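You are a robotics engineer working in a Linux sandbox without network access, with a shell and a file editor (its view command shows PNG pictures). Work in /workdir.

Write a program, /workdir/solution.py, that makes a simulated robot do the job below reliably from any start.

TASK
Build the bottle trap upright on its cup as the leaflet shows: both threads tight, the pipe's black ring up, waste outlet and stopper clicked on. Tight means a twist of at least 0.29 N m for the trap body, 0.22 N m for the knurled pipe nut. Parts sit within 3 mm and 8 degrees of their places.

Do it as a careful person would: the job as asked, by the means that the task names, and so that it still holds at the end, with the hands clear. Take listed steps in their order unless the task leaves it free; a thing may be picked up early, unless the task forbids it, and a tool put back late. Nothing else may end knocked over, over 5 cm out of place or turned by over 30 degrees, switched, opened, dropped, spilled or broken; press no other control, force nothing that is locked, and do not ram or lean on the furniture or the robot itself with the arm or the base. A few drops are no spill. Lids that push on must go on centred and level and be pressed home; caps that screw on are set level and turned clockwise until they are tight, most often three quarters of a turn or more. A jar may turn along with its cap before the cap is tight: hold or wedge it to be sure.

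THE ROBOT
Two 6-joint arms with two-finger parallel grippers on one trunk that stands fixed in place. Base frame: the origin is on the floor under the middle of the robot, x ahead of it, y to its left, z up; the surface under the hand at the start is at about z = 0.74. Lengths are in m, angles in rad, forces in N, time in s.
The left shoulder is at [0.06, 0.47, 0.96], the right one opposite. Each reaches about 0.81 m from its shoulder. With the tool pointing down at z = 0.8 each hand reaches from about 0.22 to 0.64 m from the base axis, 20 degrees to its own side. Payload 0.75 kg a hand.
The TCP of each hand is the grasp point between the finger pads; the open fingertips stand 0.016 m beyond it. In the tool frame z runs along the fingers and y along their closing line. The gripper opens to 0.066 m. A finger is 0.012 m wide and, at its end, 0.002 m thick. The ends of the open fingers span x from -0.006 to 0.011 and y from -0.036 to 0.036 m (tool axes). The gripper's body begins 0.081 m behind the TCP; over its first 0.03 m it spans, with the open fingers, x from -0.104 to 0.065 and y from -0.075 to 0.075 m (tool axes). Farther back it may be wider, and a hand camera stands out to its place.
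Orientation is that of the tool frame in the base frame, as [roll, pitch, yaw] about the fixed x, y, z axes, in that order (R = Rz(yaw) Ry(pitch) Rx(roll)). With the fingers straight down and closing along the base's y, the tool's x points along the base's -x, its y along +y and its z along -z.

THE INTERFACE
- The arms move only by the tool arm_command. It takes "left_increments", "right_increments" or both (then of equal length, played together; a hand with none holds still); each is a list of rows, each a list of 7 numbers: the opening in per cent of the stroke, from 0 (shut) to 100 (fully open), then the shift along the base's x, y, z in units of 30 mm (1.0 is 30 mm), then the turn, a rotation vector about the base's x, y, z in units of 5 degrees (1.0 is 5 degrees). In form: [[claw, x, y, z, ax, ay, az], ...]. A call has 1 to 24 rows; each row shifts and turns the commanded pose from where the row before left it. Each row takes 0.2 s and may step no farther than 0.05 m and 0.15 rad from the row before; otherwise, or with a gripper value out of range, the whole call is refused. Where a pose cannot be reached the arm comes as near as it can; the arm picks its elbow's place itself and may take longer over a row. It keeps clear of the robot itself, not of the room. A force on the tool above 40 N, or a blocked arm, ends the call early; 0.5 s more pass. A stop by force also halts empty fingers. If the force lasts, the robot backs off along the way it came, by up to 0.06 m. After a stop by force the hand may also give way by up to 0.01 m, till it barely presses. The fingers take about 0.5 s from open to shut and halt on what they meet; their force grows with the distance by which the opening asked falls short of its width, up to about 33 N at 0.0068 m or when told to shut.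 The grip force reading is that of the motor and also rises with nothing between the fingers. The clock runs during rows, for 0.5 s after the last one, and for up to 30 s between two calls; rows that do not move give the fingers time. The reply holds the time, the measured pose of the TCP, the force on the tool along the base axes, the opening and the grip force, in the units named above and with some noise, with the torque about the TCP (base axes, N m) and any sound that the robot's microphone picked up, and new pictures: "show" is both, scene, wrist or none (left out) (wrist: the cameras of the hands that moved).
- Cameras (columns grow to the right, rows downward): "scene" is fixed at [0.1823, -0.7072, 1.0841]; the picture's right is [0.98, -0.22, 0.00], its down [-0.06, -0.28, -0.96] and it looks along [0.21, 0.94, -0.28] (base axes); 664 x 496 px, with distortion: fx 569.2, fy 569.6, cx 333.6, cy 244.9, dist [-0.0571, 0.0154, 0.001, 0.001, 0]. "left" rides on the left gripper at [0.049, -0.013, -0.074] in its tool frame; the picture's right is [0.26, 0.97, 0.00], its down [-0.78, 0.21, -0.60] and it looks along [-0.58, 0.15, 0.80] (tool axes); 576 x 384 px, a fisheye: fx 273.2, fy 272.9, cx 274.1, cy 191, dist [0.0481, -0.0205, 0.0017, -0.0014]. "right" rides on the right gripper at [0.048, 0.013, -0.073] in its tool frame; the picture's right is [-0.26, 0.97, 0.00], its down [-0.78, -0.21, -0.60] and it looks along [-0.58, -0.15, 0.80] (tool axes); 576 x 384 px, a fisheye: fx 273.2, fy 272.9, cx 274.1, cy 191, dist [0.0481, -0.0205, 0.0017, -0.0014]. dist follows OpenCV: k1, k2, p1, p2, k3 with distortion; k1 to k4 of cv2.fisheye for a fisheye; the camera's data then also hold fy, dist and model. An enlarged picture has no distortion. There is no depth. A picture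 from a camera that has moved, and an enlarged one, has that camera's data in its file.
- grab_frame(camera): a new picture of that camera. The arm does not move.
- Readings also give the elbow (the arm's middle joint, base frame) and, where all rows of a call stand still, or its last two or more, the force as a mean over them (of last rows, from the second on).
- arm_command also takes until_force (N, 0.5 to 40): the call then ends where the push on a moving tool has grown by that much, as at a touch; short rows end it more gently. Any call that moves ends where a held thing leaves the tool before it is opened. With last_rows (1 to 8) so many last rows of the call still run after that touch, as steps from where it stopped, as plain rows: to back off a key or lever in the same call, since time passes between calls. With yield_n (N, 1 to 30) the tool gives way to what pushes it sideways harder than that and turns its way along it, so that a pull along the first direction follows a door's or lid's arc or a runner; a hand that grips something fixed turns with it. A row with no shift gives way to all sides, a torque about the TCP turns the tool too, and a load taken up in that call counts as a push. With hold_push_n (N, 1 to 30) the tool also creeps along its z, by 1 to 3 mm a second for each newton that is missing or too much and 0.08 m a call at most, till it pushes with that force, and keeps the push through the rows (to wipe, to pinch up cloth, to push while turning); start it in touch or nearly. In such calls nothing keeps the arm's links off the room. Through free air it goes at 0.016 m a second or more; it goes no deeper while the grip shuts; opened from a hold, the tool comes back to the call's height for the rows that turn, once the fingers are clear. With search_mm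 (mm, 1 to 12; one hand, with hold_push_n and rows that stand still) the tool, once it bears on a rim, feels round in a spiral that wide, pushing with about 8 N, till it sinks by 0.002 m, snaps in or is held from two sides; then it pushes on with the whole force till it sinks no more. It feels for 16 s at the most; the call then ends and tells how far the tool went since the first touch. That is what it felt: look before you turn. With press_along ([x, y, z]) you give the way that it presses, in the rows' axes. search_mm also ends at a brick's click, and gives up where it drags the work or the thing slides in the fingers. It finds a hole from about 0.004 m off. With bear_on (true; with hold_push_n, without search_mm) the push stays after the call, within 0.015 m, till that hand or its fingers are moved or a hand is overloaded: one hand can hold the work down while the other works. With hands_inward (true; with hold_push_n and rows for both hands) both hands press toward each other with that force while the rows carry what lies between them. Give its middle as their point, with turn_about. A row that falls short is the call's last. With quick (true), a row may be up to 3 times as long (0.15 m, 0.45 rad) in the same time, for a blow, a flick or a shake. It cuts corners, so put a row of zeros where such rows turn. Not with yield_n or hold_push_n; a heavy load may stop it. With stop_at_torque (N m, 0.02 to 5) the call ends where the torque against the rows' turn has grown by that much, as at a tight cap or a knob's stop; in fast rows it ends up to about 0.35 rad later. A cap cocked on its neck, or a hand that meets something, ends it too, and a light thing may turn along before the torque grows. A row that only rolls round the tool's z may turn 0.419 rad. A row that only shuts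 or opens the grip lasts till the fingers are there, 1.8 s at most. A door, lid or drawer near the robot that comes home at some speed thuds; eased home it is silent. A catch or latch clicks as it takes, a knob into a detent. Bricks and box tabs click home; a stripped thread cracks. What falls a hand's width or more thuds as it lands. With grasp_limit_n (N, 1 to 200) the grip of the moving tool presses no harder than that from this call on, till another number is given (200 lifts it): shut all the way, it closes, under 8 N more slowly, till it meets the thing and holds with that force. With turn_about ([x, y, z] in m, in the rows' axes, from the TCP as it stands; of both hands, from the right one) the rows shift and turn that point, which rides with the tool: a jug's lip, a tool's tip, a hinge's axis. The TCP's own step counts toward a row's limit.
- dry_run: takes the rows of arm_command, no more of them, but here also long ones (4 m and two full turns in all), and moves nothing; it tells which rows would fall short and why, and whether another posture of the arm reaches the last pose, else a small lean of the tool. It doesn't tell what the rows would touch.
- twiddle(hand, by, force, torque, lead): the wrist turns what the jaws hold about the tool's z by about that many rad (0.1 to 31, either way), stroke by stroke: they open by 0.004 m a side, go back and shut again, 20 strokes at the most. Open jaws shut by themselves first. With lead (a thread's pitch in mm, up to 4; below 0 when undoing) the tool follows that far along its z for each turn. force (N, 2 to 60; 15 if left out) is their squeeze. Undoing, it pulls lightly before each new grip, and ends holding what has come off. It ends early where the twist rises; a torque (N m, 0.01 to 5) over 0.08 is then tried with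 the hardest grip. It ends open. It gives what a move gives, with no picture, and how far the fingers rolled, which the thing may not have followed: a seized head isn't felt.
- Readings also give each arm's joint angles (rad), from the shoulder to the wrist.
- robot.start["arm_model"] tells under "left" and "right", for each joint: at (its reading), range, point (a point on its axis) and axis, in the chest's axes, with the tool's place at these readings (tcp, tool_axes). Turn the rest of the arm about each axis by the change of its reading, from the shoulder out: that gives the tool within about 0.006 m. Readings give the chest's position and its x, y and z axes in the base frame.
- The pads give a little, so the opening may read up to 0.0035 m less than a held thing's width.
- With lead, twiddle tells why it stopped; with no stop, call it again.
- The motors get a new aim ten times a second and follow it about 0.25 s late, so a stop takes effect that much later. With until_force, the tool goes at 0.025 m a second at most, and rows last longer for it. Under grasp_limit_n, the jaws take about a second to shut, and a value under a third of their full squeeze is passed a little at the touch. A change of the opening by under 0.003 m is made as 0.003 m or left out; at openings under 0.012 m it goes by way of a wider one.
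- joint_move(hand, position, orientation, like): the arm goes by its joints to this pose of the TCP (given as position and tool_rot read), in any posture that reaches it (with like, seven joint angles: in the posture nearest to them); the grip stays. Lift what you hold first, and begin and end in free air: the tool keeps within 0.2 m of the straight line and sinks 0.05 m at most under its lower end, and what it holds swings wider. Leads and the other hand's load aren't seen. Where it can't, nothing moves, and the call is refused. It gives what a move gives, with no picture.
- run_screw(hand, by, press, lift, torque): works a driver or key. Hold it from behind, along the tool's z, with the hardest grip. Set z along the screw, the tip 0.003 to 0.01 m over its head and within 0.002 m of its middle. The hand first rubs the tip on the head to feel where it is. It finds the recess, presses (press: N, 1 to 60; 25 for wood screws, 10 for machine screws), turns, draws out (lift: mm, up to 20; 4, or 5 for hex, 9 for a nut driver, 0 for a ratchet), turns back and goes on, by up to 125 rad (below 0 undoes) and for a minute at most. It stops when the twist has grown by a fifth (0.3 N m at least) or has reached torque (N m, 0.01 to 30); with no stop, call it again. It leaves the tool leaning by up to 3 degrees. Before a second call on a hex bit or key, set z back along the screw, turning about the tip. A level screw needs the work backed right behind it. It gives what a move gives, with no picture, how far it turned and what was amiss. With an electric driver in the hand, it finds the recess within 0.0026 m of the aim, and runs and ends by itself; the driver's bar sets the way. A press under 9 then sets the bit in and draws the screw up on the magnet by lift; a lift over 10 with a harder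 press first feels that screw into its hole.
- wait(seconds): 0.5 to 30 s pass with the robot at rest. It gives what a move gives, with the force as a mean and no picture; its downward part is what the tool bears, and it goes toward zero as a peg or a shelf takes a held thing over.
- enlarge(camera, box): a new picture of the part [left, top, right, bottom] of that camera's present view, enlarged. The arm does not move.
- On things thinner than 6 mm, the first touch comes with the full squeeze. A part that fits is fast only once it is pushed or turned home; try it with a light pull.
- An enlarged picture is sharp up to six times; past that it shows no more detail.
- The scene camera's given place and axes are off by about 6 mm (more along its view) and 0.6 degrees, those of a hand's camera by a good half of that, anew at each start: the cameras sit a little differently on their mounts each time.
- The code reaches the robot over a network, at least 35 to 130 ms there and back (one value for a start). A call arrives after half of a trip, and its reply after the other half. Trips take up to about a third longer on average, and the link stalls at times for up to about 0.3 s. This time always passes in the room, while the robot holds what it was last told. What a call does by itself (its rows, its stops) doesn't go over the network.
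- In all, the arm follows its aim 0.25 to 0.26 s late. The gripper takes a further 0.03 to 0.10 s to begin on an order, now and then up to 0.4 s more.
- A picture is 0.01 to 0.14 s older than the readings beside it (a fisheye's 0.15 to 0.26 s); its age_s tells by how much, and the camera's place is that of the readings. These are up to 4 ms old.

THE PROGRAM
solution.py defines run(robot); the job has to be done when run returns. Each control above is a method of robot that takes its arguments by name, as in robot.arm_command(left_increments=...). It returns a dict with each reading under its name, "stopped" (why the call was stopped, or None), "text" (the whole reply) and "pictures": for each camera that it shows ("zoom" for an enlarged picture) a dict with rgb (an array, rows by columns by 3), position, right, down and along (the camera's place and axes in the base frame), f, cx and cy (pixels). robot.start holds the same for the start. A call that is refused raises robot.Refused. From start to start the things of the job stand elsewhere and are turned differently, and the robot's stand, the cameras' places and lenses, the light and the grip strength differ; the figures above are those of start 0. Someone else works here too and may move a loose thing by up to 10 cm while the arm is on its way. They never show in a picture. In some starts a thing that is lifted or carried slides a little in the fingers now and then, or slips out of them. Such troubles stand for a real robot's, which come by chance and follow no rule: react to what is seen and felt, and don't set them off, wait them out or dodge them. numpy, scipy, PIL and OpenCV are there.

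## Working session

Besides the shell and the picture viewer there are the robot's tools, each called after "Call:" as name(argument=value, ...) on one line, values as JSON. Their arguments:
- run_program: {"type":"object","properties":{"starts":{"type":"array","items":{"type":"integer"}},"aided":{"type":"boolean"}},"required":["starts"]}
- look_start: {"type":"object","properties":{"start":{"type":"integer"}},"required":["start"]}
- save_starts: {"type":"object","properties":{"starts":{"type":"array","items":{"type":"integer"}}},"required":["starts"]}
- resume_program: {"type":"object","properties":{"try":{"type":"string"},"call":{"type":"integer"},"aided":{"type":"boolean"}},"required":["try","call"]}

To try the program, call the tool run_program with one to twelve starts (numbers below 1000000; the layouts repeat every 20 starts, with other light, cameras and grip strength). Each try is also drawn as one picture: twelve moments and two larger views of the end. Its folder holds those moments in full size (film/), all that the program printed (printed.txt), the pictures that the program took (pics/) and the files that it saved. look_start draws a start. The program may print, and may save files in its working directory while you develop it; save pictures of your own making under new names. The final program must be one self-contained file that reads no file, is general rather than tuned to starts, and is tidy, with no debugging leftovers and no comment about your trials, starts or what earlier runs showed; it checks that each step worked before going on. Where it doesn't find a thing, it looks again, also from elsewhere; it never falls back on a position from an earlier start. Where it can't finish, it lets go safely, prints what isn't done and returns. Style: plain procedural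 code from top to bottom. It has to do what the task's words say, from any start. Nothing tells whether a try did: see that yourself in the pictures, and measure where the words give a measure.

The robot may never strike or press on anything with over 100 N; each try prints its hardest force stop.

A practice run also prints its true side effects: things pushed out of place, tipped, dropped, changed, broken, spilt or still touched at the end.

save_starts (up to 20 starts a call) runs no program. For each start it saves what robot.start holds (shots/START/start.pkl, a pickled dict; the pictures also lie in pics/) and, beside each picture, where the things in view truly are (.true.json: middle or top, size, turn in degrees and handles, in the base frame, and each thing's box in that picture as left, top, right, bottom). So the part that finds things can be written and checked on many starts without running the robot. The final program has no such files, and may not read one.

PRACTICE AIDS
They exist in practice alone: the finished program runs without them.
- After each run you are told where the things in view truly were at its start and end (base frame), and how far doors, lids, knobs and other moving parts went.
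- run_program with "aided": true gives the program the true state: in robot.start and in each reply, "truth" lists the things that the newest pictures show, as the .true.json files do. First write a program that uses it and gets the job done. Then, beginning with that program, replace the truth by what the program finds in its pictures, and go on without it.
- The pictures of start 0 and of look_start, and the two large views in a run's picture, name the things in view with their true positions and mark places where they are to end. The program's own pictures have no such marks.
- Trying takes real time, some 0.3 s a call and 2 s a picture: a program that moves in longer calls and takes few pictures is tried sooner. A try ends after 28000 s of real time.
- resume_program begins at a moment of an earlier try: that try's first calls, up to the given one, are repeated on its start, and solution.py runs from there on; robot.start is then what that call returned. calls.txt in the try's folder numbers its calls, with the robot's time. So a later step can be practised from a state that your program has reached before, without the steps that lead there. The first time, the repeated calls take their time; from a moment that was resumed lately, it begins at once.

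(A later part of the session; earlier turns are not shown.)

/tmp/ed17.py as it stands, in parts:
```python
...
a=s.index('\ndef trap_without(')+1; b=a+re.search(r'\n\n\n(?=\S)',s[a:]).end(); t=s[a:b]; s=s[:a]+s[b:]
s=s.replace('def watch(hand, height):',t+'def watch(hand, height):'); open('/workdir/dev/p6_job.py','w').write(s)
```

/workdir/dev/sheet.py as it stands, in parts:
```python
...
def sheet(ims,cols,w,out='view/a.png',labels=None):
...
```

Call:
run_program(starts=[97,98,99,100,101,102,103,104,105,106,107,108], aided=false)

```text
start 97: the program ran to its end; ended at 1007 s after 514 calls; force stops 0; side effects: none; picture: runs/051_start97/film.png
truly, at the start (base frame, m): trap cup middle [0.443, 0.186, 0.77], turned -80.0 degrees; cup seal middle [0.314, 0.359, 0.755], turned -86.0 degrees; inlet pipe middle [0.499, 0.008, 0.795], turned -88.0 degrees; pipe washer middle [0.359, 0.442, 0.756], turned -86.0 degrees; hair sieve middle [0.414, 0.005, 0.762], turned -88.0 degrees; trap body middle [0.47, 0.42, 0.783], turned -86.0 degrees; knurled pipe nut middle [0.329, 0.002, 0.755], turned -88.0 degrees; waste outlet middle [0.457, -0.079, 0.765], turned -88.0 degrees; mushroom stopper middle [0.362, -0.082, 0.755], turned -88.0 degrees; brown waste tray middle [0.411, -0.035, 0.745], turned -88.0 degrees
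truly, at the end (base frame, m): trap cup middle [0.324, 0.09, 0.77], turned 127.0 degrees; cup seal middle [0.324, 0.089, 0.788], turned 104.0 degrees; inlet pipe middle [0.324, 0.09, 0.859], turned -79.0 degrees; pipe washer middle [0.324, 0.09, 0.869], turned -140.0 degrees; hair sieve middle [0.325, 0.089, 0.929], turned -76.0 degrees; trap body middle [0.325, 0.104, 0.828], turned 85.0 degrees; knurled pipe nut middle [0.324, 0.09, 0.866], turned -81.0 degrees; waste outlet middle [0.324, 0.09, 0.915], turned -67.0 degrees; mushroom stopper middle [0.325, 0.089, 0.948], turned -75.0 degrees; brown trap tray middle [0.396, 0.404, 0.746], turned -86.0 degrees; brown waste tray middle [0.411, -0.035, 0.745], turned -88.0 degrees
The body is tightened with 0.43 N m.
The nut is tightened with 0.37 N m.
The bottle trap is built.

start 98: the program ran to its end; ended at 1279 s after 611 calls; force stops 1, the hardest at 40 N; side effects: none; picture: runs/051_start98/film.png
truly, at the start (base frame, m): trap cup middle [0.423, 0.117, 0.77], turned -77.0 degrees; cup seal middle [0.296, 0.343, 0.755], turned -99.0 degrees; inlet pipe middle [0.447, -0.067, 0.795], turned -99.0 degrees; pipe washer middle [0.358, 0.414, 0.756], turned -99.0 degrees; hair sieve middle [0.363, -0.054, 0.762], turned -99.0 degrees; trap body middle [0.462, 0.367, 0.783], turned -99.0 degrees; knurled pipe nut middle [0.279, -0.041, 0.755], turned -99.0 degrees; waste outlet middle [0.39, -0.144, 0.765], turned -99.0 degrees; mushroom stopper middle [0.296, -0.129, 0.755], turned -99.0 degrees; brown waste tray middle [0.352, -0.093, 0.745], turned -99.0 degrees; brown trap tray middle [0.386, 0.368, 0.746], turned -99.0 degrees; bottle trap leaflet middle [0.688, 0.165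, 0.873], turned -82.0 degrees
truly, at the end (base frame, m): trap cup middle [0.43, 0.082, 0.77], turned 134.0 degrees; cup seal middle [0.43, 0.082, 0.788], turned 90.0 degrees; inlet pipe middle [0.43, 0.083, 0.859], turned -77.0 degrees; pipe washer middle [0.43, 0.083, 0.869], turned 39.0 degrees; hair sieve middle [0.431, 0.082, 0.929], turned -93.0 degrees; trap body middle [0.434, 0.096, 0.828], turned 75.0 degrees; knurled pipe nut middle [0.43, 0.082, 0.866], turned -111.0 degrees; waste outlet middle [0.43, 0.083, 0.915], turned -90.0 degrees; mushroom stopper middle [0.431, 0.082, 0.948], turned -102.0 degrees; brown trap tray middle [0.386, 0.368, 0.746], turned -99.0 degrees; brown waste tray middle [0.352, -0.093, 0.745], turned -99.0 degrees; bottle trap leaflet middle [0.688, 0.165, 0.873], turned -82.0 degrees
The body is tightened with 0.42 N m.
The nut is tightened with 0.35 N m.
The bottle trap is built.

start 99: the program ran to its end; ended at 1055 s after 543 calls; force stops 0; side effects: none; picture: runs/051_start99/film.png
truly, at the start (base frame, m): trap cup middle [0.421, 0.112, 0.77], turned -74.0 degrees; cup seal middle [0.333, 0.288, 0.755], turned -99.0 degrees; inlet pipe middle [0.487, -0.127, 0.795], turned -92.0 degrees; pipe washer middle [0.395, 0.358, 0.756], turned -99.0 degrees; hair sieve middle [0.402, -0.124, 0.762], turned -92.0 degrees; trap body middle [0.499, 0.311, 0.783], turned -99.0 degrees; knurled pipe nut middle [0.317, -0.12, 0.755], turned -92.0 degrees; waste outlet middle [0.439, -0.21, 0.765], turned -92.0 degrees; mushroom stopper middle [0.344, -0.206, 0.755], turned -92.0 degrees; brown waste tray middle [0.396, -0.163, 0.745], turned -92.0 degrees; brown trap tray middle [0.423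, 0.313, 0.746], turned -99.0 degrees; bottle trap leaflet middle [0.736, 0.11, 0.873], turned -89.0 degrees
truly, at the end (base frame, m): trap cup middle [0.312, 0.082, 0.77], turned 136.0 degrees; cup seal middle [0.312, 0.083, 0.788], turned 97.0 degrees; inlet pipe middle [0.312, 0.082, 0.859], turned -66.0 degrees; pipe washer middle [0.312, 0.082, 0.869], turned -136.0 degrees; hair sieve middle [0.313, 0.081, 0.929], turned -69.0 degrees; trap body middle [0.314, 0.097, 0.828], turned 85.0 degrees; knurled pipe nut middle [0.312, 0.082, 0.866], turned -86.0 degrees; waste outlet middle [0.312, 0.082, 0.915], turned -61.0 degrees; mushroom stopper middle [0.313, 0.081, 0.948], turned -71.0 degrees; brown waste tray middle [0.396, -0.163, 0.745], turned -92.0 degrees; brown trap tray middle [0.423, 0.313, 0.746], turned -99.0 degrees
The body is tightened with 0.49 N m.
The nut is tightened with 0.37 N m.
The bottle trap is built.

start 100: the program ran to its end; ended at 1038 s after 535 calls; force stops 0; side effects: none; picture: runs/051_start100/film.png
truly, at the start (base frame, m): trap cup middle [0.449, 0.11, 0.77], turned -66.0 degrees; cup seal middle [0.343, 0.283, 0.755], turned -103.0 degrees; inlet pipe middle [0.486, -0.089, 0.795], turned -78.0 degrees; pipe washer middle [0.409, 0.35, 0.756], turned -103.0 degrees; hair sieve middle [0.403, -0.108, 0.762], turned -78.0 degrees; trap body middle [0.51, 0.297, 0.783], turned -103.0 degrees; knurled pipe nut middle [0.32, -0.126, 0.755], turned -78.0 degrees; waste outlet middle [0.46, -0.182, 0.765], turned -78.0 degrees; mushroom stopper middle [0.368, -0.203, 0.755], turned -78.0 degrees; brown waste tray middle [0.407, -0.148, 0.745], turned -78.0 degrees; brown trap tray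 middle [0.434, 0.303, 0.746], turned -103.0 degrees; bottle trap leaflet middle [0.741, 0.095, 0.873], turned -85.0 degrees
truly, at the end (base frame, m): trap cup middle [0.321, 0.089, 0.77], turned 149.0 degrees; cup seal middle [0.321, 0.089, 0.788], turned 102.0 degrees; inlet pipe middle [0.321, 0.089, 0.859], turned -49.0 degrees; pipe washer middle [0.321, 0.089, 0.869], turned -139.0 degrees; trap body middle [0.321, 0.103, 0.828], turned 86.0 degrees; knurled pipe nut middle [0.321, 0.089, 0.866], turned -65.0 degrees; waste outlet middle [0.321, 0.089, 0.915], turned -48.0 degrees; mushroom stopper middle [0.321, 0.089, 0.948], turned -52.0 degrees; brown trap tray middle [0.434, 0.303, 0.746], turned -103.0 degrees; brown waste tray middle [0.407, -0.148, 0.745], turned -78.0 degrees
The body is tightened with 0.45 N m.
The nut is tightened with 0.35 N m.
The bottle trap is built.

start 101: the program ran to its end; ended at 1148 s after 555 calls; force stops 0; side effects: none; picture: runs/051_start101/film.png
truly, at the start (base frame, m): trap cup middle [0.39, 0.246, 0.77], turned -69.0 degrees; cup seal middle [0.297, 0.415, 0.755], turned -95.0 degrees; inlet pipe middle [0.453, 0.041, 0.795], turned -95.0 degrees; pipe washer middle [0.354, 0.49, 0.756], turned -95.0 degrees; hair sieve middle [0.368, 0.048, 0.762], turned -95.0 degrees; trap body middle [0.461, 0.452, 0.783], turned -95.0 degrees; knurled pipe nut middle [0.284, 0.056, 0.755], turned -95.0 degrees; waste outlet middle [0.401, -0.04, 0.765], turned -95.0 degrees; mushroom stopper middle [0.306, -0.032, 0.755], turned -95.0 degrees; brown waste tray middle [0.36, 0.009, 0.745], turned -95.0 degrees; brown trap tray middle [0.385, 0.448, 0.746], turned -95.0 degrees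; bottle trap leaflet middle [0.681, 0.163, 0.873], turned -91.0 degrees
truly, at the end (base frame, m): trap cup middle [0.313, 0.157, 0.77], turned 148.0 degrees; cup seal middle [0.313, 0.158, 0.788], turned 39.0 degrees; inlet pipe middle [0.312, 0.157, 0.859], turned -31.0 degrees; pipe washer middle [0.312, 0.157, 0.869], turned -171.0 degrees; trap body middle [0.314, 0.172, 0.828], turned 86.0 degrees; knurled pipe nut middle [0.313, 0.157, 0.866], turned -88.0 degrees; waste outlet middle [0.312, 0.157, 0.915], turned -79.0 degrees; mushroom stopper middle [0.312, 0.158, 0.948], turned -81.0 degrees; brown trap tray middle [0.385, 0.448, 0.746], turned -95.0 degrees; brown waste tray middle [0.36, 0.009, 0.745], turned -95.0 degrees; bottle trap leaflet middle [0.681, 0.163, 0.873], turned -91.0 degrees
The body is tightened with 0.47 N m.
The nut is tightened with 0.35 N m.
The bottle trap is built.

start 102: the program ran to its end; ended at 1075 s after 528 calls; force stops 0; side effects: none; picture: runs/051_start102/film.png
truly, at the start (base frame, m): trap cup middle [0.438, 0.161, 0.77], turned -81.0 degrees; cup seal middle [0.318, 0.302, 0.755], turned -85.0 degrees; inlet pipe middle [0.51, -0.047, 0.795], turned -91.0 degrees; pipe washer middle [0.361, 0.386, 0.756], turned -85.0 degrees; hair sieve middle [0.425, -0.046, 0.762], turned -91.0 degrees; trap body middle [0.473, 0.366, 0.783], turned -85.0 degrees; knurled pipe nut middle [0.34, -0.045, 0.755], turned -91.0 degrees; waste outlet middle [0.464, -0.131, 0.765], turned -91.0 degrees; mushroom stopper middle [0.369, -0.13, 0.755], turned -91.0 degrees; brown trap tray middle [0.399, 0.349, 0.746], turned -85.0 degrees; brown waste tray middle [0.419, -0.086, 0.745],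 turned -91.0 degrees; bottle trap leaflet middle [0.703, 0.065, 0.873], turned -81.0 degrees
truly, at the end (base frame, m): trap cup middle [0.322, 0.073, 0.77], turned 113.0 degrees; cup seal middle [0.321, 0.073, 0.788], turned 104.0 degrees; inlet pipe middle [0.321, 0.073, 0.859], turned -69.0 degrees; pipe washer middle [0.321, 0.074, 0.869], turned -127.0 degrees; hair sieve middle [0.321, 0.073, 0.929], turned -77.0 degrees; trap body middle [0.324, 0.088, 0.828], turned 81.0 degrees; knurled pipe nut middle [0.322, 0.073, 0.866], turned -85.0 degrees; waste outlet middle [0.321, 0.073, 0.915], turned -65.0 degrees; mushroom stopper middle [0.321, 0.073, 0.948], turned -73.0 degrees; brown trap tray middle [0.399, 0.349, 0.746], turned -85.0 degrees; brown waste tray middle [0.419, -0.086, 0.745], turned -91.0 degrees
The body is tightened with 0.45 N m.
The nut is tightened with 0.39 N m.
The bottle trap is built.

start 103: the program ran to its end; ended at 1005 s after 522 calls; force stops 0; side effects: none; picture: runs/051_start103/film.png
truly, at the start (base frame, m): trap cup middle [0.379, 0.116, 0.77], turned -109.0 degrees; cup seal middle [0.289, 0.32, 0.755], turned -95.0 degrees; inlet pipe middle [0.465, -0.056, 0.795], turned -90.0 degrees; pipe washer middle [0.347, 0.395, 0.756], turned -95.0 degrees; hair sieve middle [0.38, -0.056, 0.762], turned -90.0 degrees; trap body middle [0.453, 0.356, 0.783], turned -95.0 degrees; knurled pipe nut middle [0.295, -0.056, 0.755], turned -90.0 degrees; waste outlet middle [0.419, -0.141, 0.765], turned -90.0 degrees; mushroom stopper middle [0.324, -0.141, 0.755], turned -90.0 degrees; brown waste tray middle [0.374, -0.096, 0.745], turned -90.0 degrees; brown trap tray middle [0.378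, 0.352, 0.746], turned -95.0 degrees
truly, at the end (base frame, m): trap cup middle [0.321, 0.072, 0.77], turned 107.0 degrees; cup seal middle [0.322, 0.072, 0.788], turned 108.0 degrees; inlet pipe middle [0.321, 0.072, 0.859], turned -75.0 degrees; pipe washer middle [0.321, 0.072, 0.869], turned -141.0 degrees; hair sieve middle [0.321, 0.073, 0.929], turned -78.0 degrees; trap body middle [0.323, 0.086, 0.828], turned 82.0 degrees; knurled pipe nut middle [0.321, 0.072, 0.866], turned -93.0 degrees; waste outlet middle [0.321, 0.072, 0.915], turned -68.0 degrees; mushroom stopper middle [0.321, 0.073, 0.948], turned -77.0 degrees; brown trap tray middle [0.378, 0.352, 0.746], turned -95.0 degrees; brown waste tray middle [0.374, -0.096, 0.745], turned -90.0 degrees; bottle trap leaflet middle [0.655, 0.131, 0.873], turned -94.0 degrees
The body is tightened with 0.47 N m.
The nut is tightened with 0.40 N m.
The bottle trap is built.

start 104: the program ran to its end; ended at 1070 s after 542 calls; force stops 0; side effects: none; picture: runs/051_start104/film.png
truly, at the start (base frame, m): trap cup middle [0.471, 0.198, 0.77], turned -105.0 degrees; cup seal middle [0.328, 0.361, 0.755], turned -90.0 degrees; inlet pipe middle [0.491, -0.02, 0.795], turned -91.0 degrees; pipe washer middle [0.378, 0.441, 0.756], turned -90.0 degrees; hair sieve middle [0.406, -0.018, 0.762], turned -91.0 degrees; trap body middle [0.488, 0.412, 0.783], turned -90.0 degrees; knurled pipe nut middle [0.321, -0.016, 0.755], turned -91.0 degrees; waste outlet middle [0.444, -0.104, 0.765], turned -91.0 degrees; mushroom stopper middle [0.349, -0.102, 0.755], turned -91.0 degrees; brown waste tray middle [0.4, -0.058, 0.745], turned -91.0 degrees; brown trap tray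 middle [0.413, 0.401, 0.746], turned -90.0 degrees; bottle trap leaflet middle [0.722, 0.163, 0.873], turned -105.0 degrees
truly, at the end (base frame, m): trap cup middle [0.31, 0.071, 0.77], turned 95.0 degrees; cup seal middle [0.31, 0.071, 0.788], turned 95.0 degrees; inlet pipe middle [0.309, 0.071, 0.859], turned -67.0 degrees; pipe washer middle [0.309, 0.071, 0.869], turned -150.0 degrees; hair sieve middle [0.309, 0.071, 0.929], turned -78.0 degrees; trap body middle [0.312, 0.086, 0.828], turned 82.0 degrees; knurled pipe nut middle [0.31, 0.071, 0.866], turned -98.0 degrees; waste outlet middle [0.309, 0.071, 0.915], turned -69.0 degrees; mushroom stopper middle [0.309, 0.071, 0.948], turned -78.0 degrees; brown trap tray middle [0.413, 0.401, 0.746], turned -90.0 degrees; brown waste tray middle [0.4, -0.058, 0.745], turned -91.0 degrees
The body is tightened with 0.45 N m.
The nut is tightened with 0.35 N m.
The bottle trap is built.

start 105: the program ran to its end; ended at 1095 s after 563 calls; force stops 0; side effects: none; picture: runs/051_start105/film.png
truly, at the start (base frame, m): trap cup middle [0.413, 0.019, 0.77], turned -123.0 degrees; cup seal middle [0.282, 0.209, 0.755], turned -88.0 degrees; inlet pipe middle [0.456, -0.145, 0.795], turned -87.0 degrees; pipe washer middle [0.329, 0.291, 0.756], turned -88.0 degrees; hair sieve middle [0.371, -0.148, 0.762], turned -87.0 degrees; trap body middle [0.44, 0.265, 0.783], turned -88.0 degrees; knurled pipe nut middle [0.287, -0.152, 0.755], turned -87.0 degrees; waste outlet middle [0.415, -0.232, 0.765], turned -87.0 degrees; mushroom stopper middle [0.32, -0.236, 0.755], turned -87.0 degrees; brown waste tray middle [0.368, -0.189, 0.745], turned -87.0 degrees; brown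 trap tray middle [0.365, 0.252, 0.746], turned -88.0 degrees; bottle trap leaflet middle [0.648, -0.014, 0.873], turned -92.0 degrees
truly, at the end (base frame, m): trap cup middle [0.332, 0.076, 0.77], turned 74.0 degrees; cup seal middle [0.332, 0.077, 0.788], turned 89.0 degrees; inlet pipe middle [0.332, 0.076, 0.859], turned -67.0 degrees; pipe washer middle [0.332, 0.076, 0.869], turned -108.0 degrees; hair sieve middle [0.332, 0.076, 0.929], turned -68.0 degrees; trap body middle [0.334, 0.091, 0.828], turned 83.0 degrees; knurled pipe nut middle [0.332, 0.076, 0.866], turned -81.0 degrees; waste outlet middle [0.332, 0.076, 0.915], turned -58.0 degrees; mushroom stopper middle [0.332, 0.076, 0.948], turned -64.0 degrees; brown waste tray middle [0.368, -0.189, 0.745], turned -87.0 degrees; brown trap tray middle [0.365, 0.252, 0.746], turned -88.0 degrees
The body is tightened with 0.57 N m.
The nut is tightened with 0.38 N m.
The bottle trap is built.

start 106: the program ran to its end; ended at 1105 s after 554 calls; force stops 0; side effects: none; picture: runs/051_start106/film.png
truly, at the start (base frame, m): trap cup middle [0.371, 0.116, 0.77], turned -103.0 degrees; cup seal middle [0.292, 0.266, 0.755], turned -91.0 degrees; inlet pipe middle [0.448, -0.119, 0.795], turned -85.0 degrees; pipe washer middle [0.344, 0.345, 0.756], turned -91.0 degrees; hair sieve middle [0.363, -0.126, 0.762], turned -85.0 degrees; trap body middle [0.453, 0.314, 0.783], turned -91.0 degrees; knurled pipe nut middle [0.279, -0.134, 0.755], turned -85.0 degrees; waste outlet middle [0.41, -0.208, 0.765], turned -85.0 degrees; mushroom stopper middle [0.316, -0.216, 0.755], turned -85.0 degrees; brown waste tray middle [0.362, -0.167, 0.745], turned -85.0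 degrees; brown trap tray middle [0.378, 0.305, 0.746], turned -91.0 degrees; bottle trap leaflet middle [0.676, 0.147, 0.873], turned -84.0 degrees
truly, at the end (base frame, m): trap cup middle [0.333, 0.071, 0.77], turned 106.0 degrees; cup seal middle [0.334, 0.07, 0.788], turned 107.0 degrees; inlet pipe middle [0.333, 0.071, 0.859], turned -66.0 degrees; pipe washer middle [0.334, 0.071, 0.869], turned -122.0 degrees; hair sieve middle [0.334, 0.071, 0.929], turned -71.0 degrees; trap body middle [0.334, 0.086, 0.828], turned 86.0 degrees; knurled pipe nut middle [0.333, 0.071, 0.866], turned -78.0 degrees; waste outlet middle [0.333, 0.071, 0.915], turned -59.0 degrees; mushroom stopper middle [0.334, 0.071, 0.948], turned -68.0 degrees; brown trap tray middle [0.378, 0.305, 0.746], turned -91.0 degrees; brown waste tray middle [0.362, -0.167, 0.745], turned -85.0 degrees; bottle trap leaflet middle [0.676, 0.147, 0.873], turned -84.0 degrees
The body is tightened with 0.54 N m.
The nut is tightened with 0.34 N m.
The bottle trap is built.

start 107: the program ran to its end; ended at 1023 s after 523 calls; force stops 0; side effects: none; picture: runs/051_start107/film.png
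truly, at the start (base frame, m): trap cup middle [0.458, 0.254, 0.77], turned -92.0 degrees; cup seal middle [0.346, 0.41, 0.755], turned -91.0 degrees; inlet pipe middle [0.5, 0.055, 0.795], turned -80.0 degrees; pipe washer middle [0.398, 0.488, 0.756], turned -91.0 degrees; hair sieve middle [0.416, 0.04, 0.762], turned -80.0 degrees; trap body middle [0.507, 0.456, 0.783], turned -91.0 degrees; knurled pipe nut middle [0.333, 0.024, 0.755], turned -80.0 degrees; waste outlet middle [0.471, -0.037, 0.765], turned -80.0 degrees; mushroom stopper middle [0.377, -0.054, 0.755], turned -80.0 degrees; brown waste tray middle [0.418, -0.001, 0.745], turned -80.0 degrees; brown trap tray middle [0.432, 0.447, 0.746], turned -91.0 degrees; bottle trap leaflet middle [0.688, 0.265, 0.873], turned -90.0 degrees
truly, at the end (base frame, m): trap cup middle [0.319, 0.118, 0.77], turned 112.0 degrees; cup seal middle [0.319, 0.118, 0.788], turned 93.0 degrees; inlet pipe middle [0.32, 0.119, 0.859], turned -61.0 degrees; pipe washer middle [0.32, 0.118, 0.869], turned -142.0 degrees; hair sieve middle [0.319, 0.119, 0.929], turned -67.0 degrees; trap body middle [0.32, 0.132, 0.828], turned 84.0 degrees; knurled pipe nut middle [0.319, 0.118, 0.866], turned -74.0 degrees; waste outlet middle [0.32, 0.119, 0.915], turned -61.0 degrees; mushroom stopper middle [0.319, 0.119, 0.948], turned -70.0 degrees; brown trap tray middle [0.432, 0.447, 0.746], turned -91.0 degrees; brown waste tray middle [0.418, -0.001, 0.745], turned -80.0 degrees; bottle trap leaflet middle [0.688, 0.265, 0.873], turned -90.0 degrees
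The body is tightened with 0.45 N m.
The nut is tightened with 0.34 N m.
The bottle trap is built.

start 108: the program ran to its end; ended at 993 s after 512 calls; force stops 0; side effects: none; picture: runs/051_start108/film.png
truly, at the start (base frame, m): trap cup middle [0.449, 0.159, 0.77], turned -89.0 degrees; cup seal middle [0.311, 0.366, 0.755], turned -95.0 degrees; inlet pipe middle [0.508, 0.012, 0.795], turned -77.0 degrees; pipe washer middle [0.367, 0.441, 0.756], turned -95.0 degrees; hair sieve middle [0.425, -0.007, 0.762], turned -77.0 degrees; trap body middle [0.474, 0.403, 0.783], turned -95.0 degrees; knurled pipe nut middle [0.342, -0.025, 0.755], turned -77.0 degrees; waste outlet middle [0.483, -0.081, 0.765], turned -77.0 degrees; mushroom stopper middle [0.39, -0.102, 0.755], turned -77.0 degrees; brown waste tray middle [0.429, -0.047, 0.745], turned -77.0 degrees; brown trap tray middle [0.399, 0.399, 0.746], turned -95.0 degrees; bottle trap leaflet middle [0.731, 0.2, 0.873], turned -85.0 degrees
truly, at the end (base frame, m): trap cup middle [0.329, 0.078, 0.77], turned 113.0 degrees; cup seal middle [0.329, 0.078, 0.788], turned 100.0 degrees; inlet pipe middle [0.328, 0.078, 0.859], turned -65.0 degrees; pipe washer middle [0.329, 0.078, 0.869], turned -154.0 degrees; hair sieve middle [0.328, 0.079, 0.929], turned -65.0 degrees; trap body middle [0.331, 0.092, 0.828], turned 81.0 degrees; knurled pipe nut middle [0.329, 0.078, 0.866], turned -72.0 degrees; waste outlet middle [0.328, 0.078, 0.915], turned -57.0 degrees; mushroom stopper middle [0.328, 0.079, 0.948], turned -63.0 degrees; brown trap tray middle [0.399, 0.399, 0.746], turned -95.0 degrees; brown waste tray middle [0.429, -0.047, 0.745], turned -77.0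 degrees
The body is tightened with 0.41 N m.
The nut is tightened with 0.37 N m.
The bottle trap is built.
```

```bash
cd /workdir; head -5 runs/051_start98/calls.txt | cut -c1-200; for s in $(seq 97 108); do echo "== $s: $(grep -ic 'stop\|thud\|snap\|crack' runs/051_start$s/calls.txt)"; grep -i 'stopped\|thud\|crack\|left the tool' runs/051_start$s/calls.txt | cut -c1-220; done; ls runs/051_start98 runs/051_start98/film
```

```text
1 0.8 s joint_move
2 1.1 s enlarge
3 2.3 s joint_move
4 2.4 s enlarge
5 6.7 s arm_command
== 97: 0
== 98: 0
== 99: 0
== 100: 0
== 101: 0
== 102: 0
== 103: 0
== 104: 0
== 105: 0
== 106: 0
== 107: 0
== 108: 0
runs/051_start98:
calls.txt
film
film.png
pics
printed.txt
solution.py

runs/051_start98/film:
00_0s.png
01_43s.png
02_82s.png
03_138s.png
04_205s.png
05_303s.png
06_423s.png
07_591s.png
08_784s.png
09_970s.png
10_1135s.png
11_1279s.png
```

View /workdir/runs/051_start98/film.png

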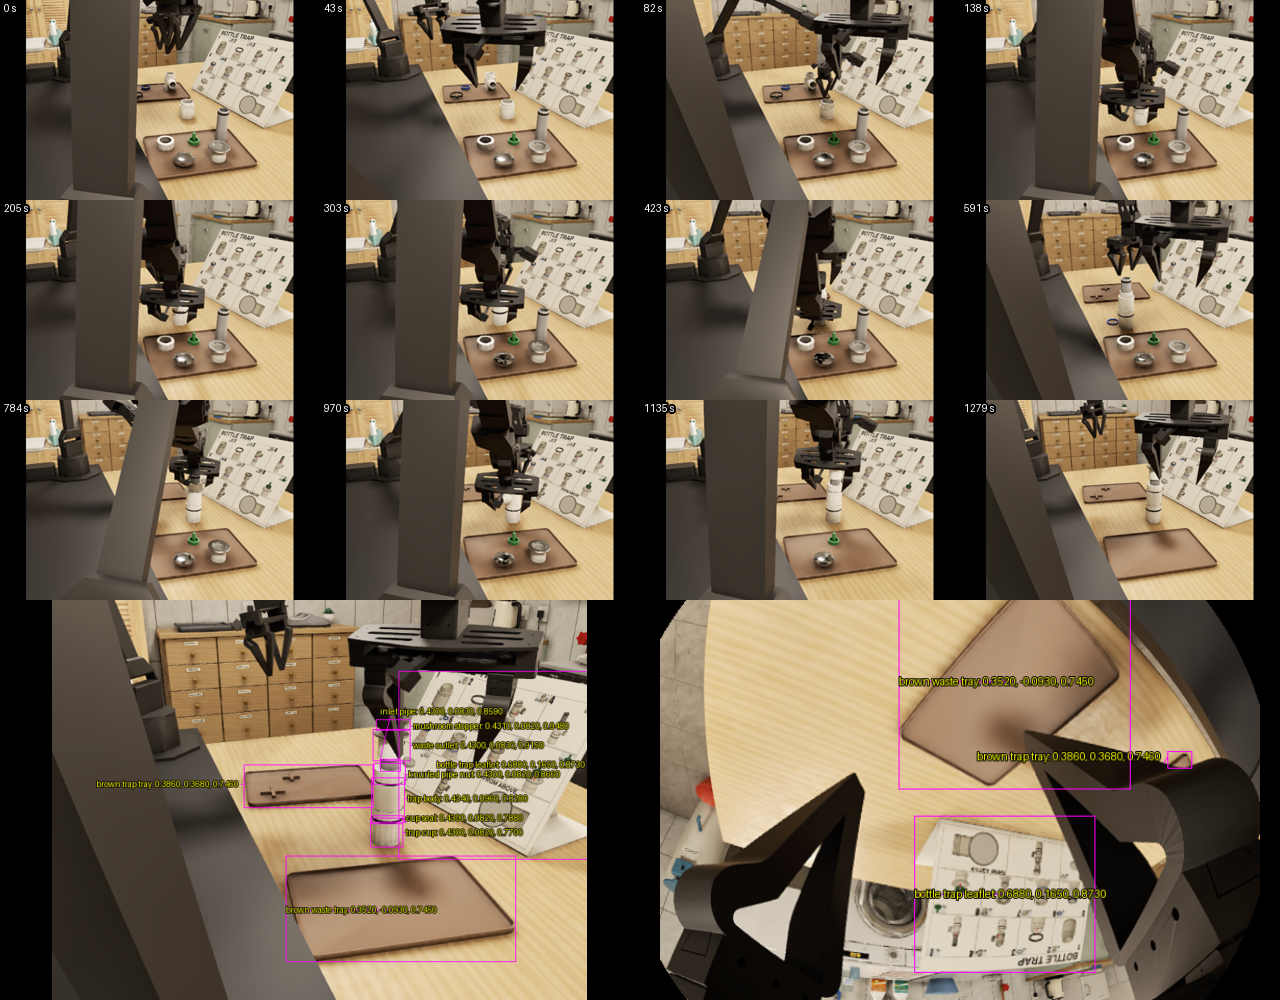

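```bash
cd /workdir && for s in $(seq 97 108); do echo "$s: $(grep grab_frame runs/051_start$s/calls.txt | awk '{printf "%s(%ds) ",$1,$2}')"; done; ls runs/051_start98/pics | wc -l; ls runs/051_start98/pics | grep -v zoom | grep png | tr '\n' ' '; cat runs/051_start98/printed.txt; cat dev/sheet.py
```

```text
97: 6(6s) 15(26s) 22(38s) 31(55s) 37(61s) 39(64s) 
98: 6(6s) 14(26s) 20(37s) 27(51s) 34(60s) 36(62s) 288(571s) 358(713s) 
99: 6(6s) 14(25s) 20(35s) 27(48s) 33(55s) 35(57s) 419(835s) 
100: 6(6s) 14(24s) 20(34s) 29(50s) 36(58s) 38(60s) 
101: 6(5s) 13(20s) 20(36s) 29(53s) 36(62s) 38(65s) 56(102s) 79(176s) 514(1070s) 
102: 6(6s) 12(20s) 18(31s) 26(46s) 33(54s) 35(57s) 
103: 6(6s) 13(22s) 19(32s) 26(46s) 33(53s) 35(55s) 
104: 6(5s) 14(23s) 19(31s) 26(44s) 33(53s) 35(56s) 
105: 6(6s) 13(22s) 19(32s) 26(46s) 31(52s) 33(54s) 53(91s) 72(156s) 
106: 6(6s) 13(21s) 19(32s) 27(46s) 32(52s) 34(54s) 283(541s) 
107: 6(5s) 13(19s) 21(36s) 24(42s) 27(49s) 35(63s) 41(70s) 43(73s) 
108: 6(6s) 15(25s) 21(36s) 28(48s) 34(56s) 36(58s) 45(82s) 
436
000_left.png 000_right.png 000_scene.png 007_left.png 017_left.png 025_right.png 034_right.png 043_left.png 045_right.png 331_left.png 405_right.png The body is tightened with 0.42 N m.
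The nut is tightened with 0.35 N m.
The bottle trap is built.
import cv2, numpy as np, sys
def sheet(ims,cols,w,out='view/a.png',labels=None):
    t=[]
    for k,i in enumerate(ims):
        if isinstance(i,str): i=cv2.imread(i)
        i=cv2.resize(i,(w,int(round(i.shape[0]*w/i.shape[1]))),interpolation=cv2.INTER_AREA if i.shape[1]>w else cv2.INTER_CUBIC)
        if labels: cv2.putText(i,str(labels[k]),(4,16),0,0.5,(0,0,0),3); cv2.putText(i,str(labels[k]),(4,16),0,0.5,(0,255,255),1)
        t.append(i)
    rows=[]
    for k in range(0,len(t),cols):
        h=max(i.shape[0] for i in t[k:k+cols]); r=np.zeros((h,w*cols,3),np.uint8)
        for j,i in enumerate(t[k:k+cols]): r[:i.shape[0],j*w:j*w+w]=i
        rows.append(r)
    cv2.imwrite(out,np.vstack(rows))
if __name__=='__main__':
    fs=sys.argv[3:]; sheet(fs,int(sys.argv[1]),int(sys.argv[2]),labels=[f.split('/')[-1][:-4] for f in fs])
```

```bash
cd /workdir && cat > dev/x46.py <<'E'
import sys,glob,json,re; sys.path.insert(0,'dev')
from sheet import sheet
ims=[];labs=[]
for run,k in [a.split(':') for a in sys.argv[1:]]:
    fs=sorted(glob.glob(f'runs/{run}/pics/*.png')); wide=[i for i,f in enumerate(fs) if 'zoom' not in f and '000_' not in f]
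    i=wide[int(k)]
    for f in fs[i-4:i+2]: ims.append(f); labs.append(run[9:]+' '+f.split('/')[-1][:-4])
sheet(ims,6,250,labels=labs)
E
python3 dev/x46.py 051_start98:6 051_start98:7 051_start99:6 051_start106:6 051_start108:6; sed -n 275,290p runs/051_start98/calls.txt | tr '\n' ';'; echo; sed -n 335,360p runs/051_start98/calls.txt | tr '\n' ';'
```

```text
275 547.3 s arm_command;276 547.4 s enlarge;277 549.2 s arm_command;278 549.3 s enlarge;279 551.2 s arm_command;280 551.3 s enlarge;281 560.5 s arm_command;282 562.2 s arm_command;283 564.1 s arm_command;284 565.8 s arm_command;285 567.6 s arm_command;286 568.5 s joint_move;287 571.4 s arm_command;288 571.5 s grab_frame;289 572.0 s enlarge;290 579.2 s arm_command;
335 661.1 s arm_command;336 661.2 s enlarge;337 662.1 s enlarge;338 663.1 s enlarge;339 676.8 s arm_command;340 680.3 s arm_command;341 680.5 s enlarge;342 684.4 s arm_command;343 684.5 s enlarge;344 687.2 s arm_command;345 688.9 s arm_command;346 689.0 s enlarge;347 691.3 s arm_command;348 691.4 s enlarge;349 699.0 s arm_command;350 700.4 s arm_command;351 700.6 s enlarge;352 702.6 s arm_command;353 703.9 s arm_command;354 705.5 s arm_command;355 709.0 s arm_command;356 710.0 s joint_move;357 713.7 s arm_command;358 713.8 s grab_frame;359 727.6 s enlarge;360 743.4 s arm_command;
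```

View /workdir/view/a.png

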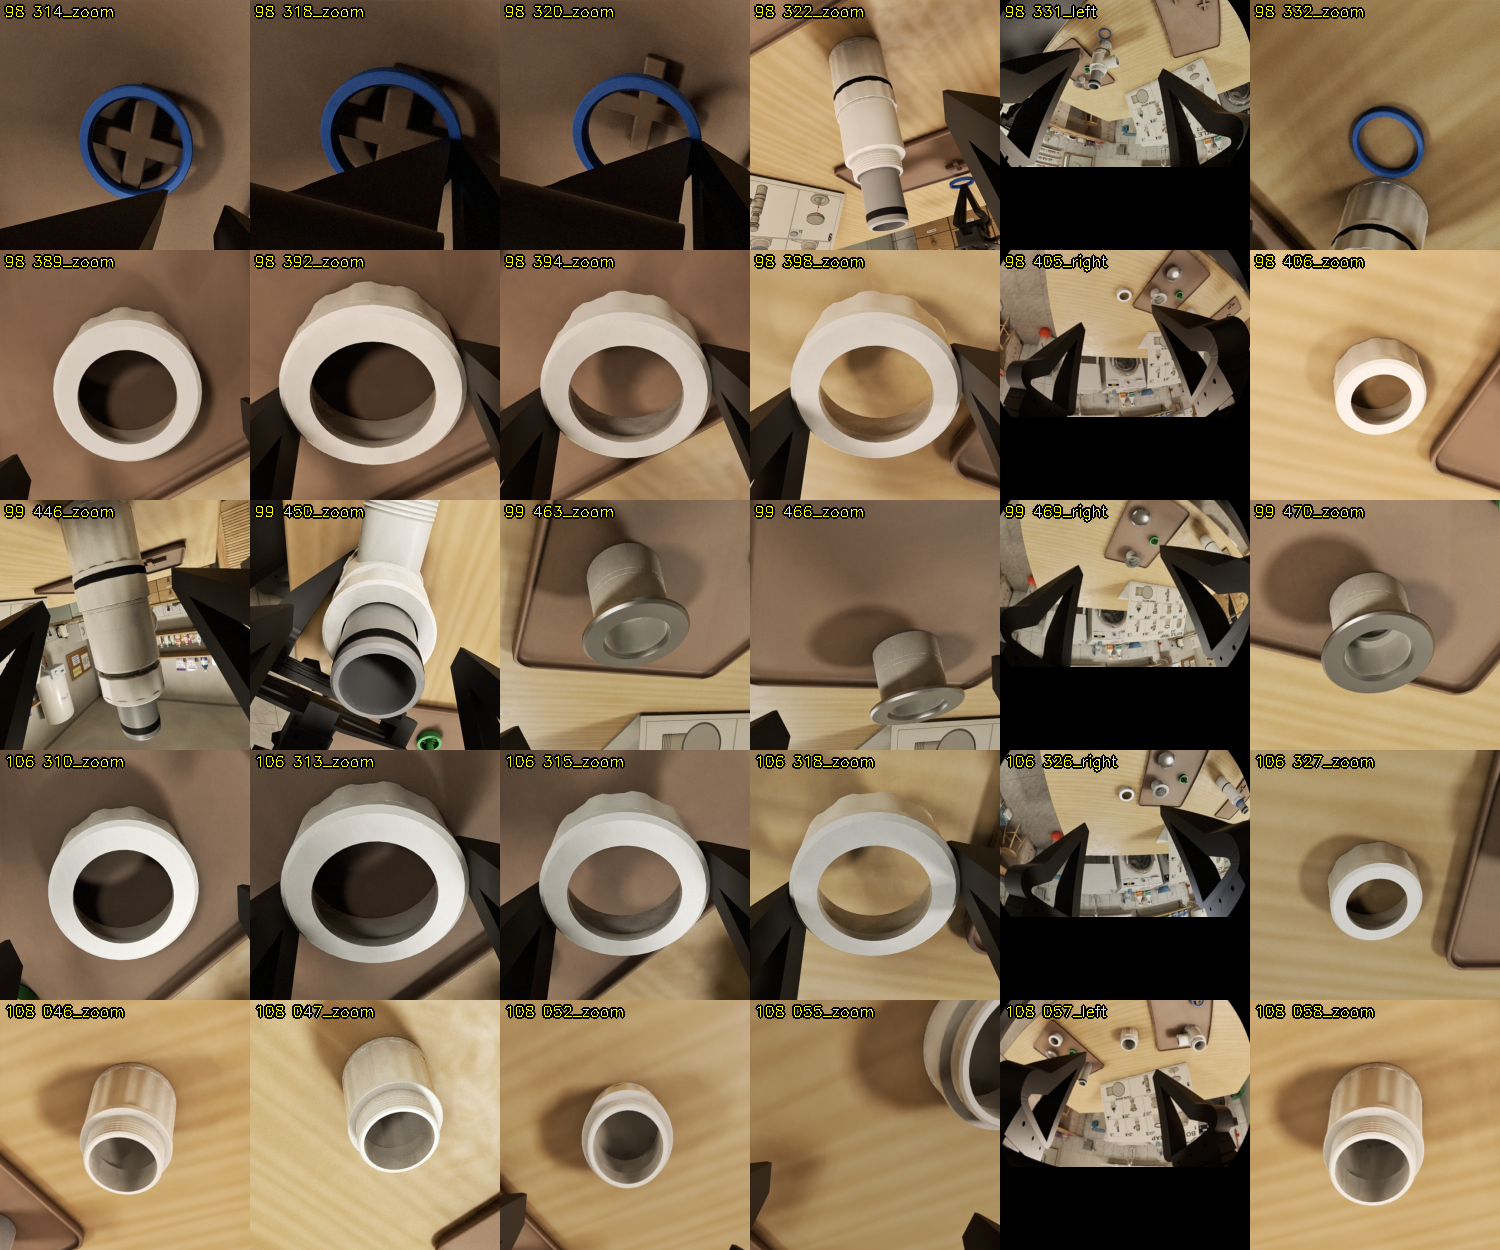

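```bash
cd /workdir && python3 dev/x46.py 051_start101:6 051_start101:7 051_start101:8 051_start105:6 051_start105:7; for s in 98; do awk '{d=$2-p; p=$2; if ($4=="arm_command") printf "%s:%.1f ",$1,d; else printf "[%s] ",substr($4,1,1)}' runs/051_start$s/calls.txt | fold -w 200 | tail -12; done
```

```text
61:3.1 262:1.7 263:1.8 [j] 265:2.7 [e] [e] [e] 269:6.8 [e] 271:3.1 [e] 273:2.8 274:1.3 275:1.7 [e] 277:1.8 [e] 279:1.9 [e] 281:9.2 282:1.7 283:1.9 284:1.7 285:1.8 [j] 287:2.9 [g] [e] 290:7.2 291:3.1 [
e] 293:7.9 [e] 295:5.3 296:1.7 [e] 298:2.2 [e] 300:2.9 [e] 302:2.2 303:1.6 304:1.7 305:2.1 [j] 307:2.9 [e] 309:5.7 [e] 311:3.2 [e] 313:2.6 314:1.6 [e] 316:1.8 [e] 318:3.2 [e] 320:8.1 [e] [e] 323:2.4 [
e] [e] 326:2.3 [e] [e] 329:1.9 [e] [e] 332:2.3 333:1.9 [j] 335:2.9 [e] [e] [e] 339:13.7 340:3.5 [e] 342:3.9 [e] 344:2.7 345:1.7 [e] 347:2.3 [e] 349:7.6 350:1.4 [e] 352:2.0 353:1.3 354:1.6 355:3.5 [j] 
357:3.7 [g] [e] 360:15.8 [e] 362:3.9 [e] 364:3.0 365:1.3 366:1.6 [e] 368:1.8 [e] 370:3.1 [e] 372:9.0 373:2.3 [e] [e] 376:2.9 [e] [e] 379:3.0 [e] [e] 382:3.2 383:1.7 384:1.8 [j] 386:2.7 [e] [e] [e] 390
:4.5 [e] [e] 393:6.4 394:4.3 [e] 396:3.1 397:1.7 398:5.4 399:5.5 400:1.1 401:1.6 402:1.5 [e] [j] 405:5.6 406:5.6 407:5.1 [e] 409:3.1 410:1.2 411:1.3 412:1.6 413:5.5 414:5.5 415:1.0 416:1.7 417:1.4 [e]
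 [j] 420:5.6 421:5.5 422:5.4 423:0.9 [e] 425:3.2 426:1.4 427:1.2 428:1.7 429:5.5 430:5.4 431:1.1 432:1.7 433:1.4 [e] [j] 436:5.7 437:5.4 438:5.5 439:0.8 [e] 441:3.1 442:1.7 443:5.4 444:5.5 445:1.1 446
:1.6 447:1.5 [e] [j] 450:5.6 451:5.4 452:5.0 [e] 454:3.1 455:1.7 456:5.4 457:5.5 458:1.1 459:1.6 460:1.5 [e] [j] 463:5.6 464:3.0 [e] 466:6.6 467:3.1 [e] 469:2.9 470:1.2 471:1.7 472:5.5 473:0.8 474:1.7
 475:1.4 [j] 477:2.3 [e] 479:4.0 [e] 481:4.4 [e] 483:5.3 484:1.6 485:3.6 [e] 487:2.8 488:1.7 489:1.6 490:1.4 491:1.5 492:1.4 493:1.1 494:1.7 495:1.4 496:2.5 497:1.8 498:2.5 499:3.8 [e] 501:4.0 [e] 503
:3.0 504:1.7 [e] 506:1.9 [e] 508:3.9 [e] 510:8.9 511:0.9 [e] [e] 514:2.5 [e] [e] 517:3.3 [e] [e] 520:2.2 521:1.6 522:1.9 [j] 524:2.6 [e] [e] [e] [e] [j] 530:3.9 [e] 532:2.7 533:1.3 534:1.5 535:1.4 536
:1.5 537:1.4 538:1.5 539:1.4 540:1.5 541:1.9 542:2.4 [e] 544:2.9 [e] 546:2.7 547:1.6 [e] 549:1.8 [e] 551:3.0 [e] 553:10.0 [e] [e] 556:2.7 [e] [e] 559:3.5 [e] [e] 562:2.7 563:1.7 564:1.8 [j] 566:2.7 [e
] [e] [e] 570:6.7 [e] 572:2.8 [e] 574:2.6 575:1.7 [e] 577:1.8 [e] [e] 580:10.0 581:1.5 [e] [e] 584:2.6 [e] [e] 587:3.4 [e] [e] 590:2.6 591:1.9 [j] 593:2.6 [e] [e] [e] [e] 598:8.0 [e] 600:2.6 601:1.3 6
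02:1.3 603:1.4 604:1.5 605:1.5 606:1.4 607:1.5 608:1.7 [j] 610:3.8 611:2.8 
```

View /workdir/view/a.png

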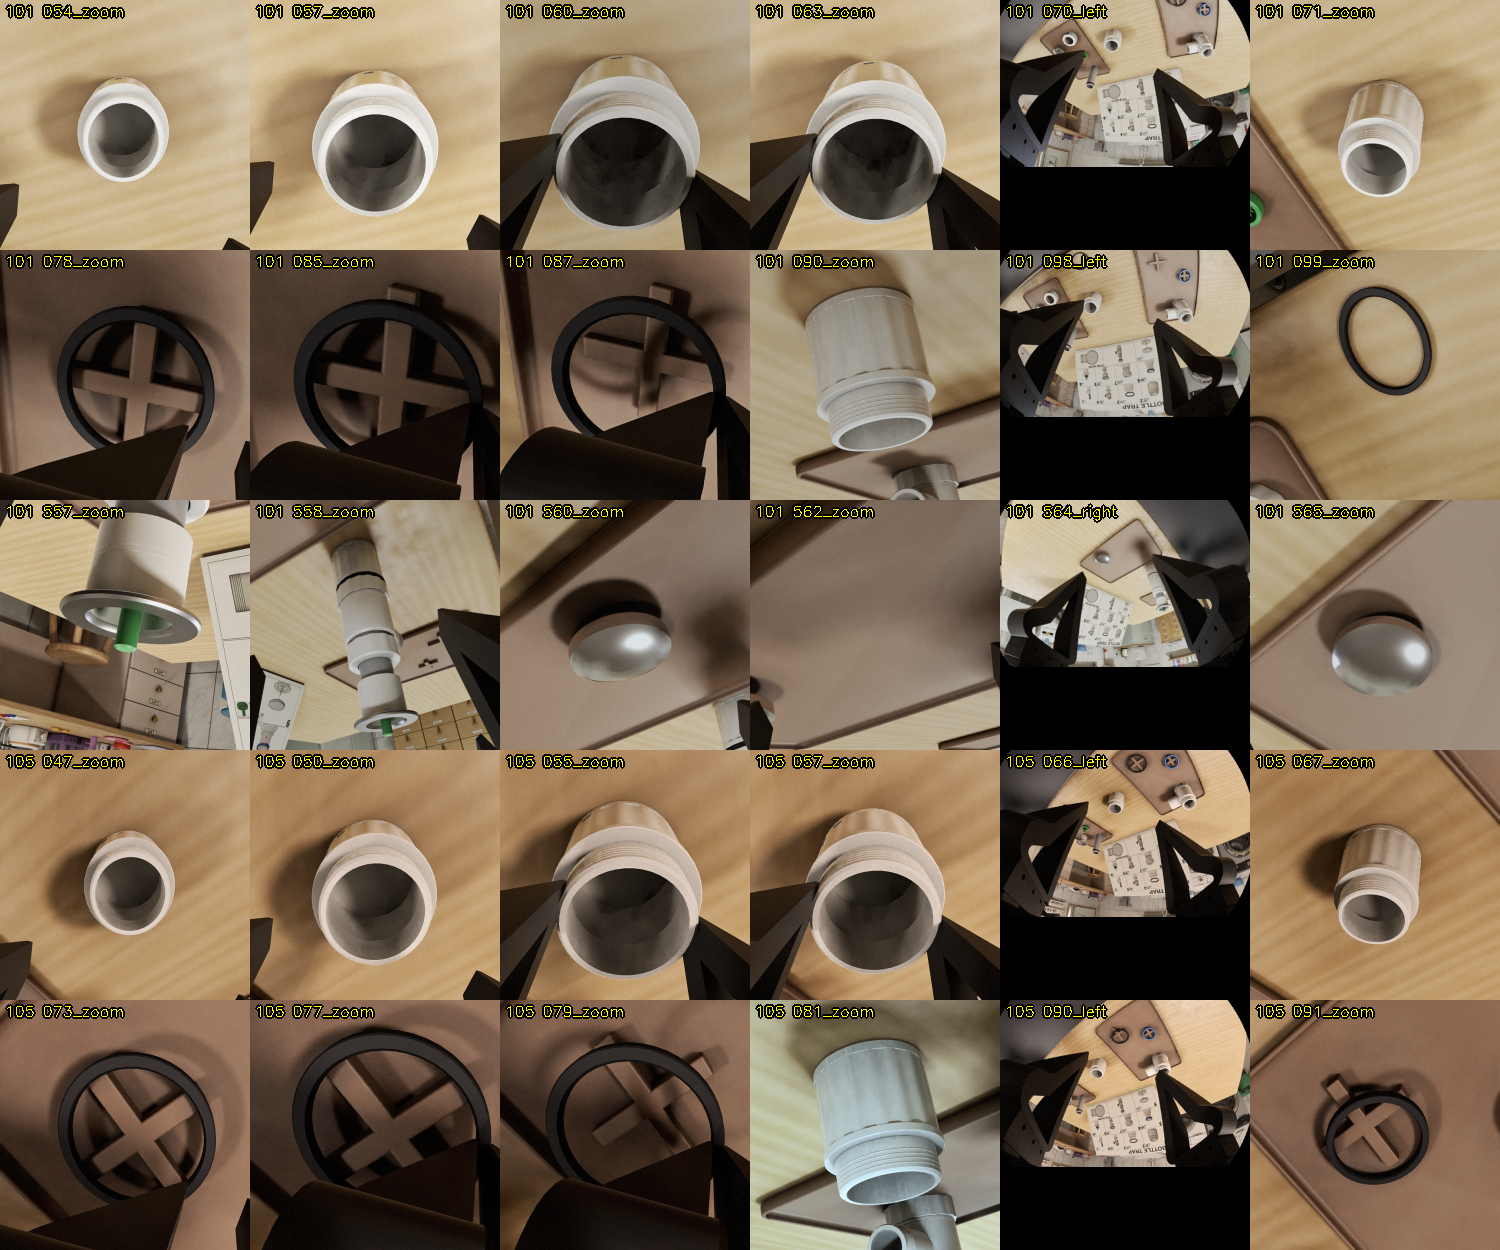

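```bash
cd /workdir; awk '{d=$2-p; p=$2; if ($4=="arm_command") printf "%s:%.1f ",$1,d; else printf "[%s] ",substr($4,1,1)}' runs/051_start98/calls.txt | fold -w 200 | head -8; cat > solution.py <<'E'
def run(robot):
    print([line for line in robot.start["text"].split("\n") if "stop" in line or "heard" in line], robot.start["stopped"])
E
```

```text
[j] [e] [j] [e] 5:4.3 [g] [e] [e] [e] [e] [e] [e] 13:4.4 [g] [e] [e] [e] [e] 19:5.8 [g] [e] [e] [e] [e] [e] 26:3.5 [g] [e] [e] [e] [e] [e] 33:2.7 [g] 35:2.3 [g] [e] [e] 39:8.0 40:3.0 [e] 42:5.0 [e] 44
:3.1 45:1.3 46:1.7 [e] 48:1.9 [e] 50:1.9 [e] 52:1.9 53:1.7 54:1.7 55:1.8 [j] 57:2.9 [e] 59:4.3 [e] 61:3.8 [e] 63:2.8 64:1.2 65:1.7 [e] 67:1.9 [e] 69:3.8 [e] 71:6.2 [e] [e] 74:2.2 75:1.3 [e] [e] 78:1.6
 79:1.3 [e] [e] 82:2.1 83:1.9 [j] 85:2.8 [e] [e] [e] 89:5.9 [e] 91:5.4 [e] 93:3.4 94:1.7 [e] 96:1.9 [e] [e] 99:4.9 100:3.3 [e] [e] 103:2.3 104:1.3 [e] [e] 107:3.1 [e] [e] 110:2.2 111:1.8 [j] 113:2.7 [
e] [e] [e] [e] [e] 119:6.4 120:4.2 [e] 122:2.4 123:1.3 124:1.6 125:5.5 126:5.5 127:1.1 128:1.6 129:1.5 [e] [j] 132:5.7 133:5.5 134:5.4 135:0.9 [e] 137:2.6 138:1.3 139:1.2 140:1.7 141:5.5 142:5.4 143:1
.1 144:1.6 145:1.5 [e] [j] 148:5.6 149:5.4 150:4.9 [e] 152:2.6 153:1.2 154:1.3 155:1.2 156:1.7 157:5.5 158:5.5 159:1.0 160:0.9 161:1.7 162:1.9 [j] 164:1.9 165:1.7 166:1.9 167:1.7 [e] [e] 170:6.2 171:5
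.4 172:4.9 [e] 174:2.5 175:1.3 176:1.2 177:1.7 178:5.5 179:5.5 180:1.1 181:1.7 182:1.5 [e] [j] 185:5.5 186:3.1 [e] 188:6.6 189:3.1 [e] 191:2.5 192:1.7 193:5.4 194:3.9 195:1.7 196:1.4 [j] 198:4.9 [e] 2
00:3.6 [e] [j] 203:1.9 [e] 205:4.1 206:1.7 207:3.3 [e] 209:2.5 210:1.7 211:1.5 212:1.4 213:1.3 214:1.6 215:1.5 216:2.5 217:1.6 218:2.5 219:6.4 220:1.4 221:3.3 [e] [j] 224:1.9 [e] 226:4.3 227:1.3 228:1
.6 [e] 230:2.1 [e] 232:2.2 [e] 234:2.3 235:1.6 236:1.7 237:1.9 238:2.9 [e] 240:5.7 [e] 242:4.1 [e] 244:2.9 245:1.7 [e] 247:1.8 [e] [e] 250:7.4 [e] [e] 253:2.4 254:1.3 255:1.3 [e] [e] 258:3.0 [e] [e] 2
```

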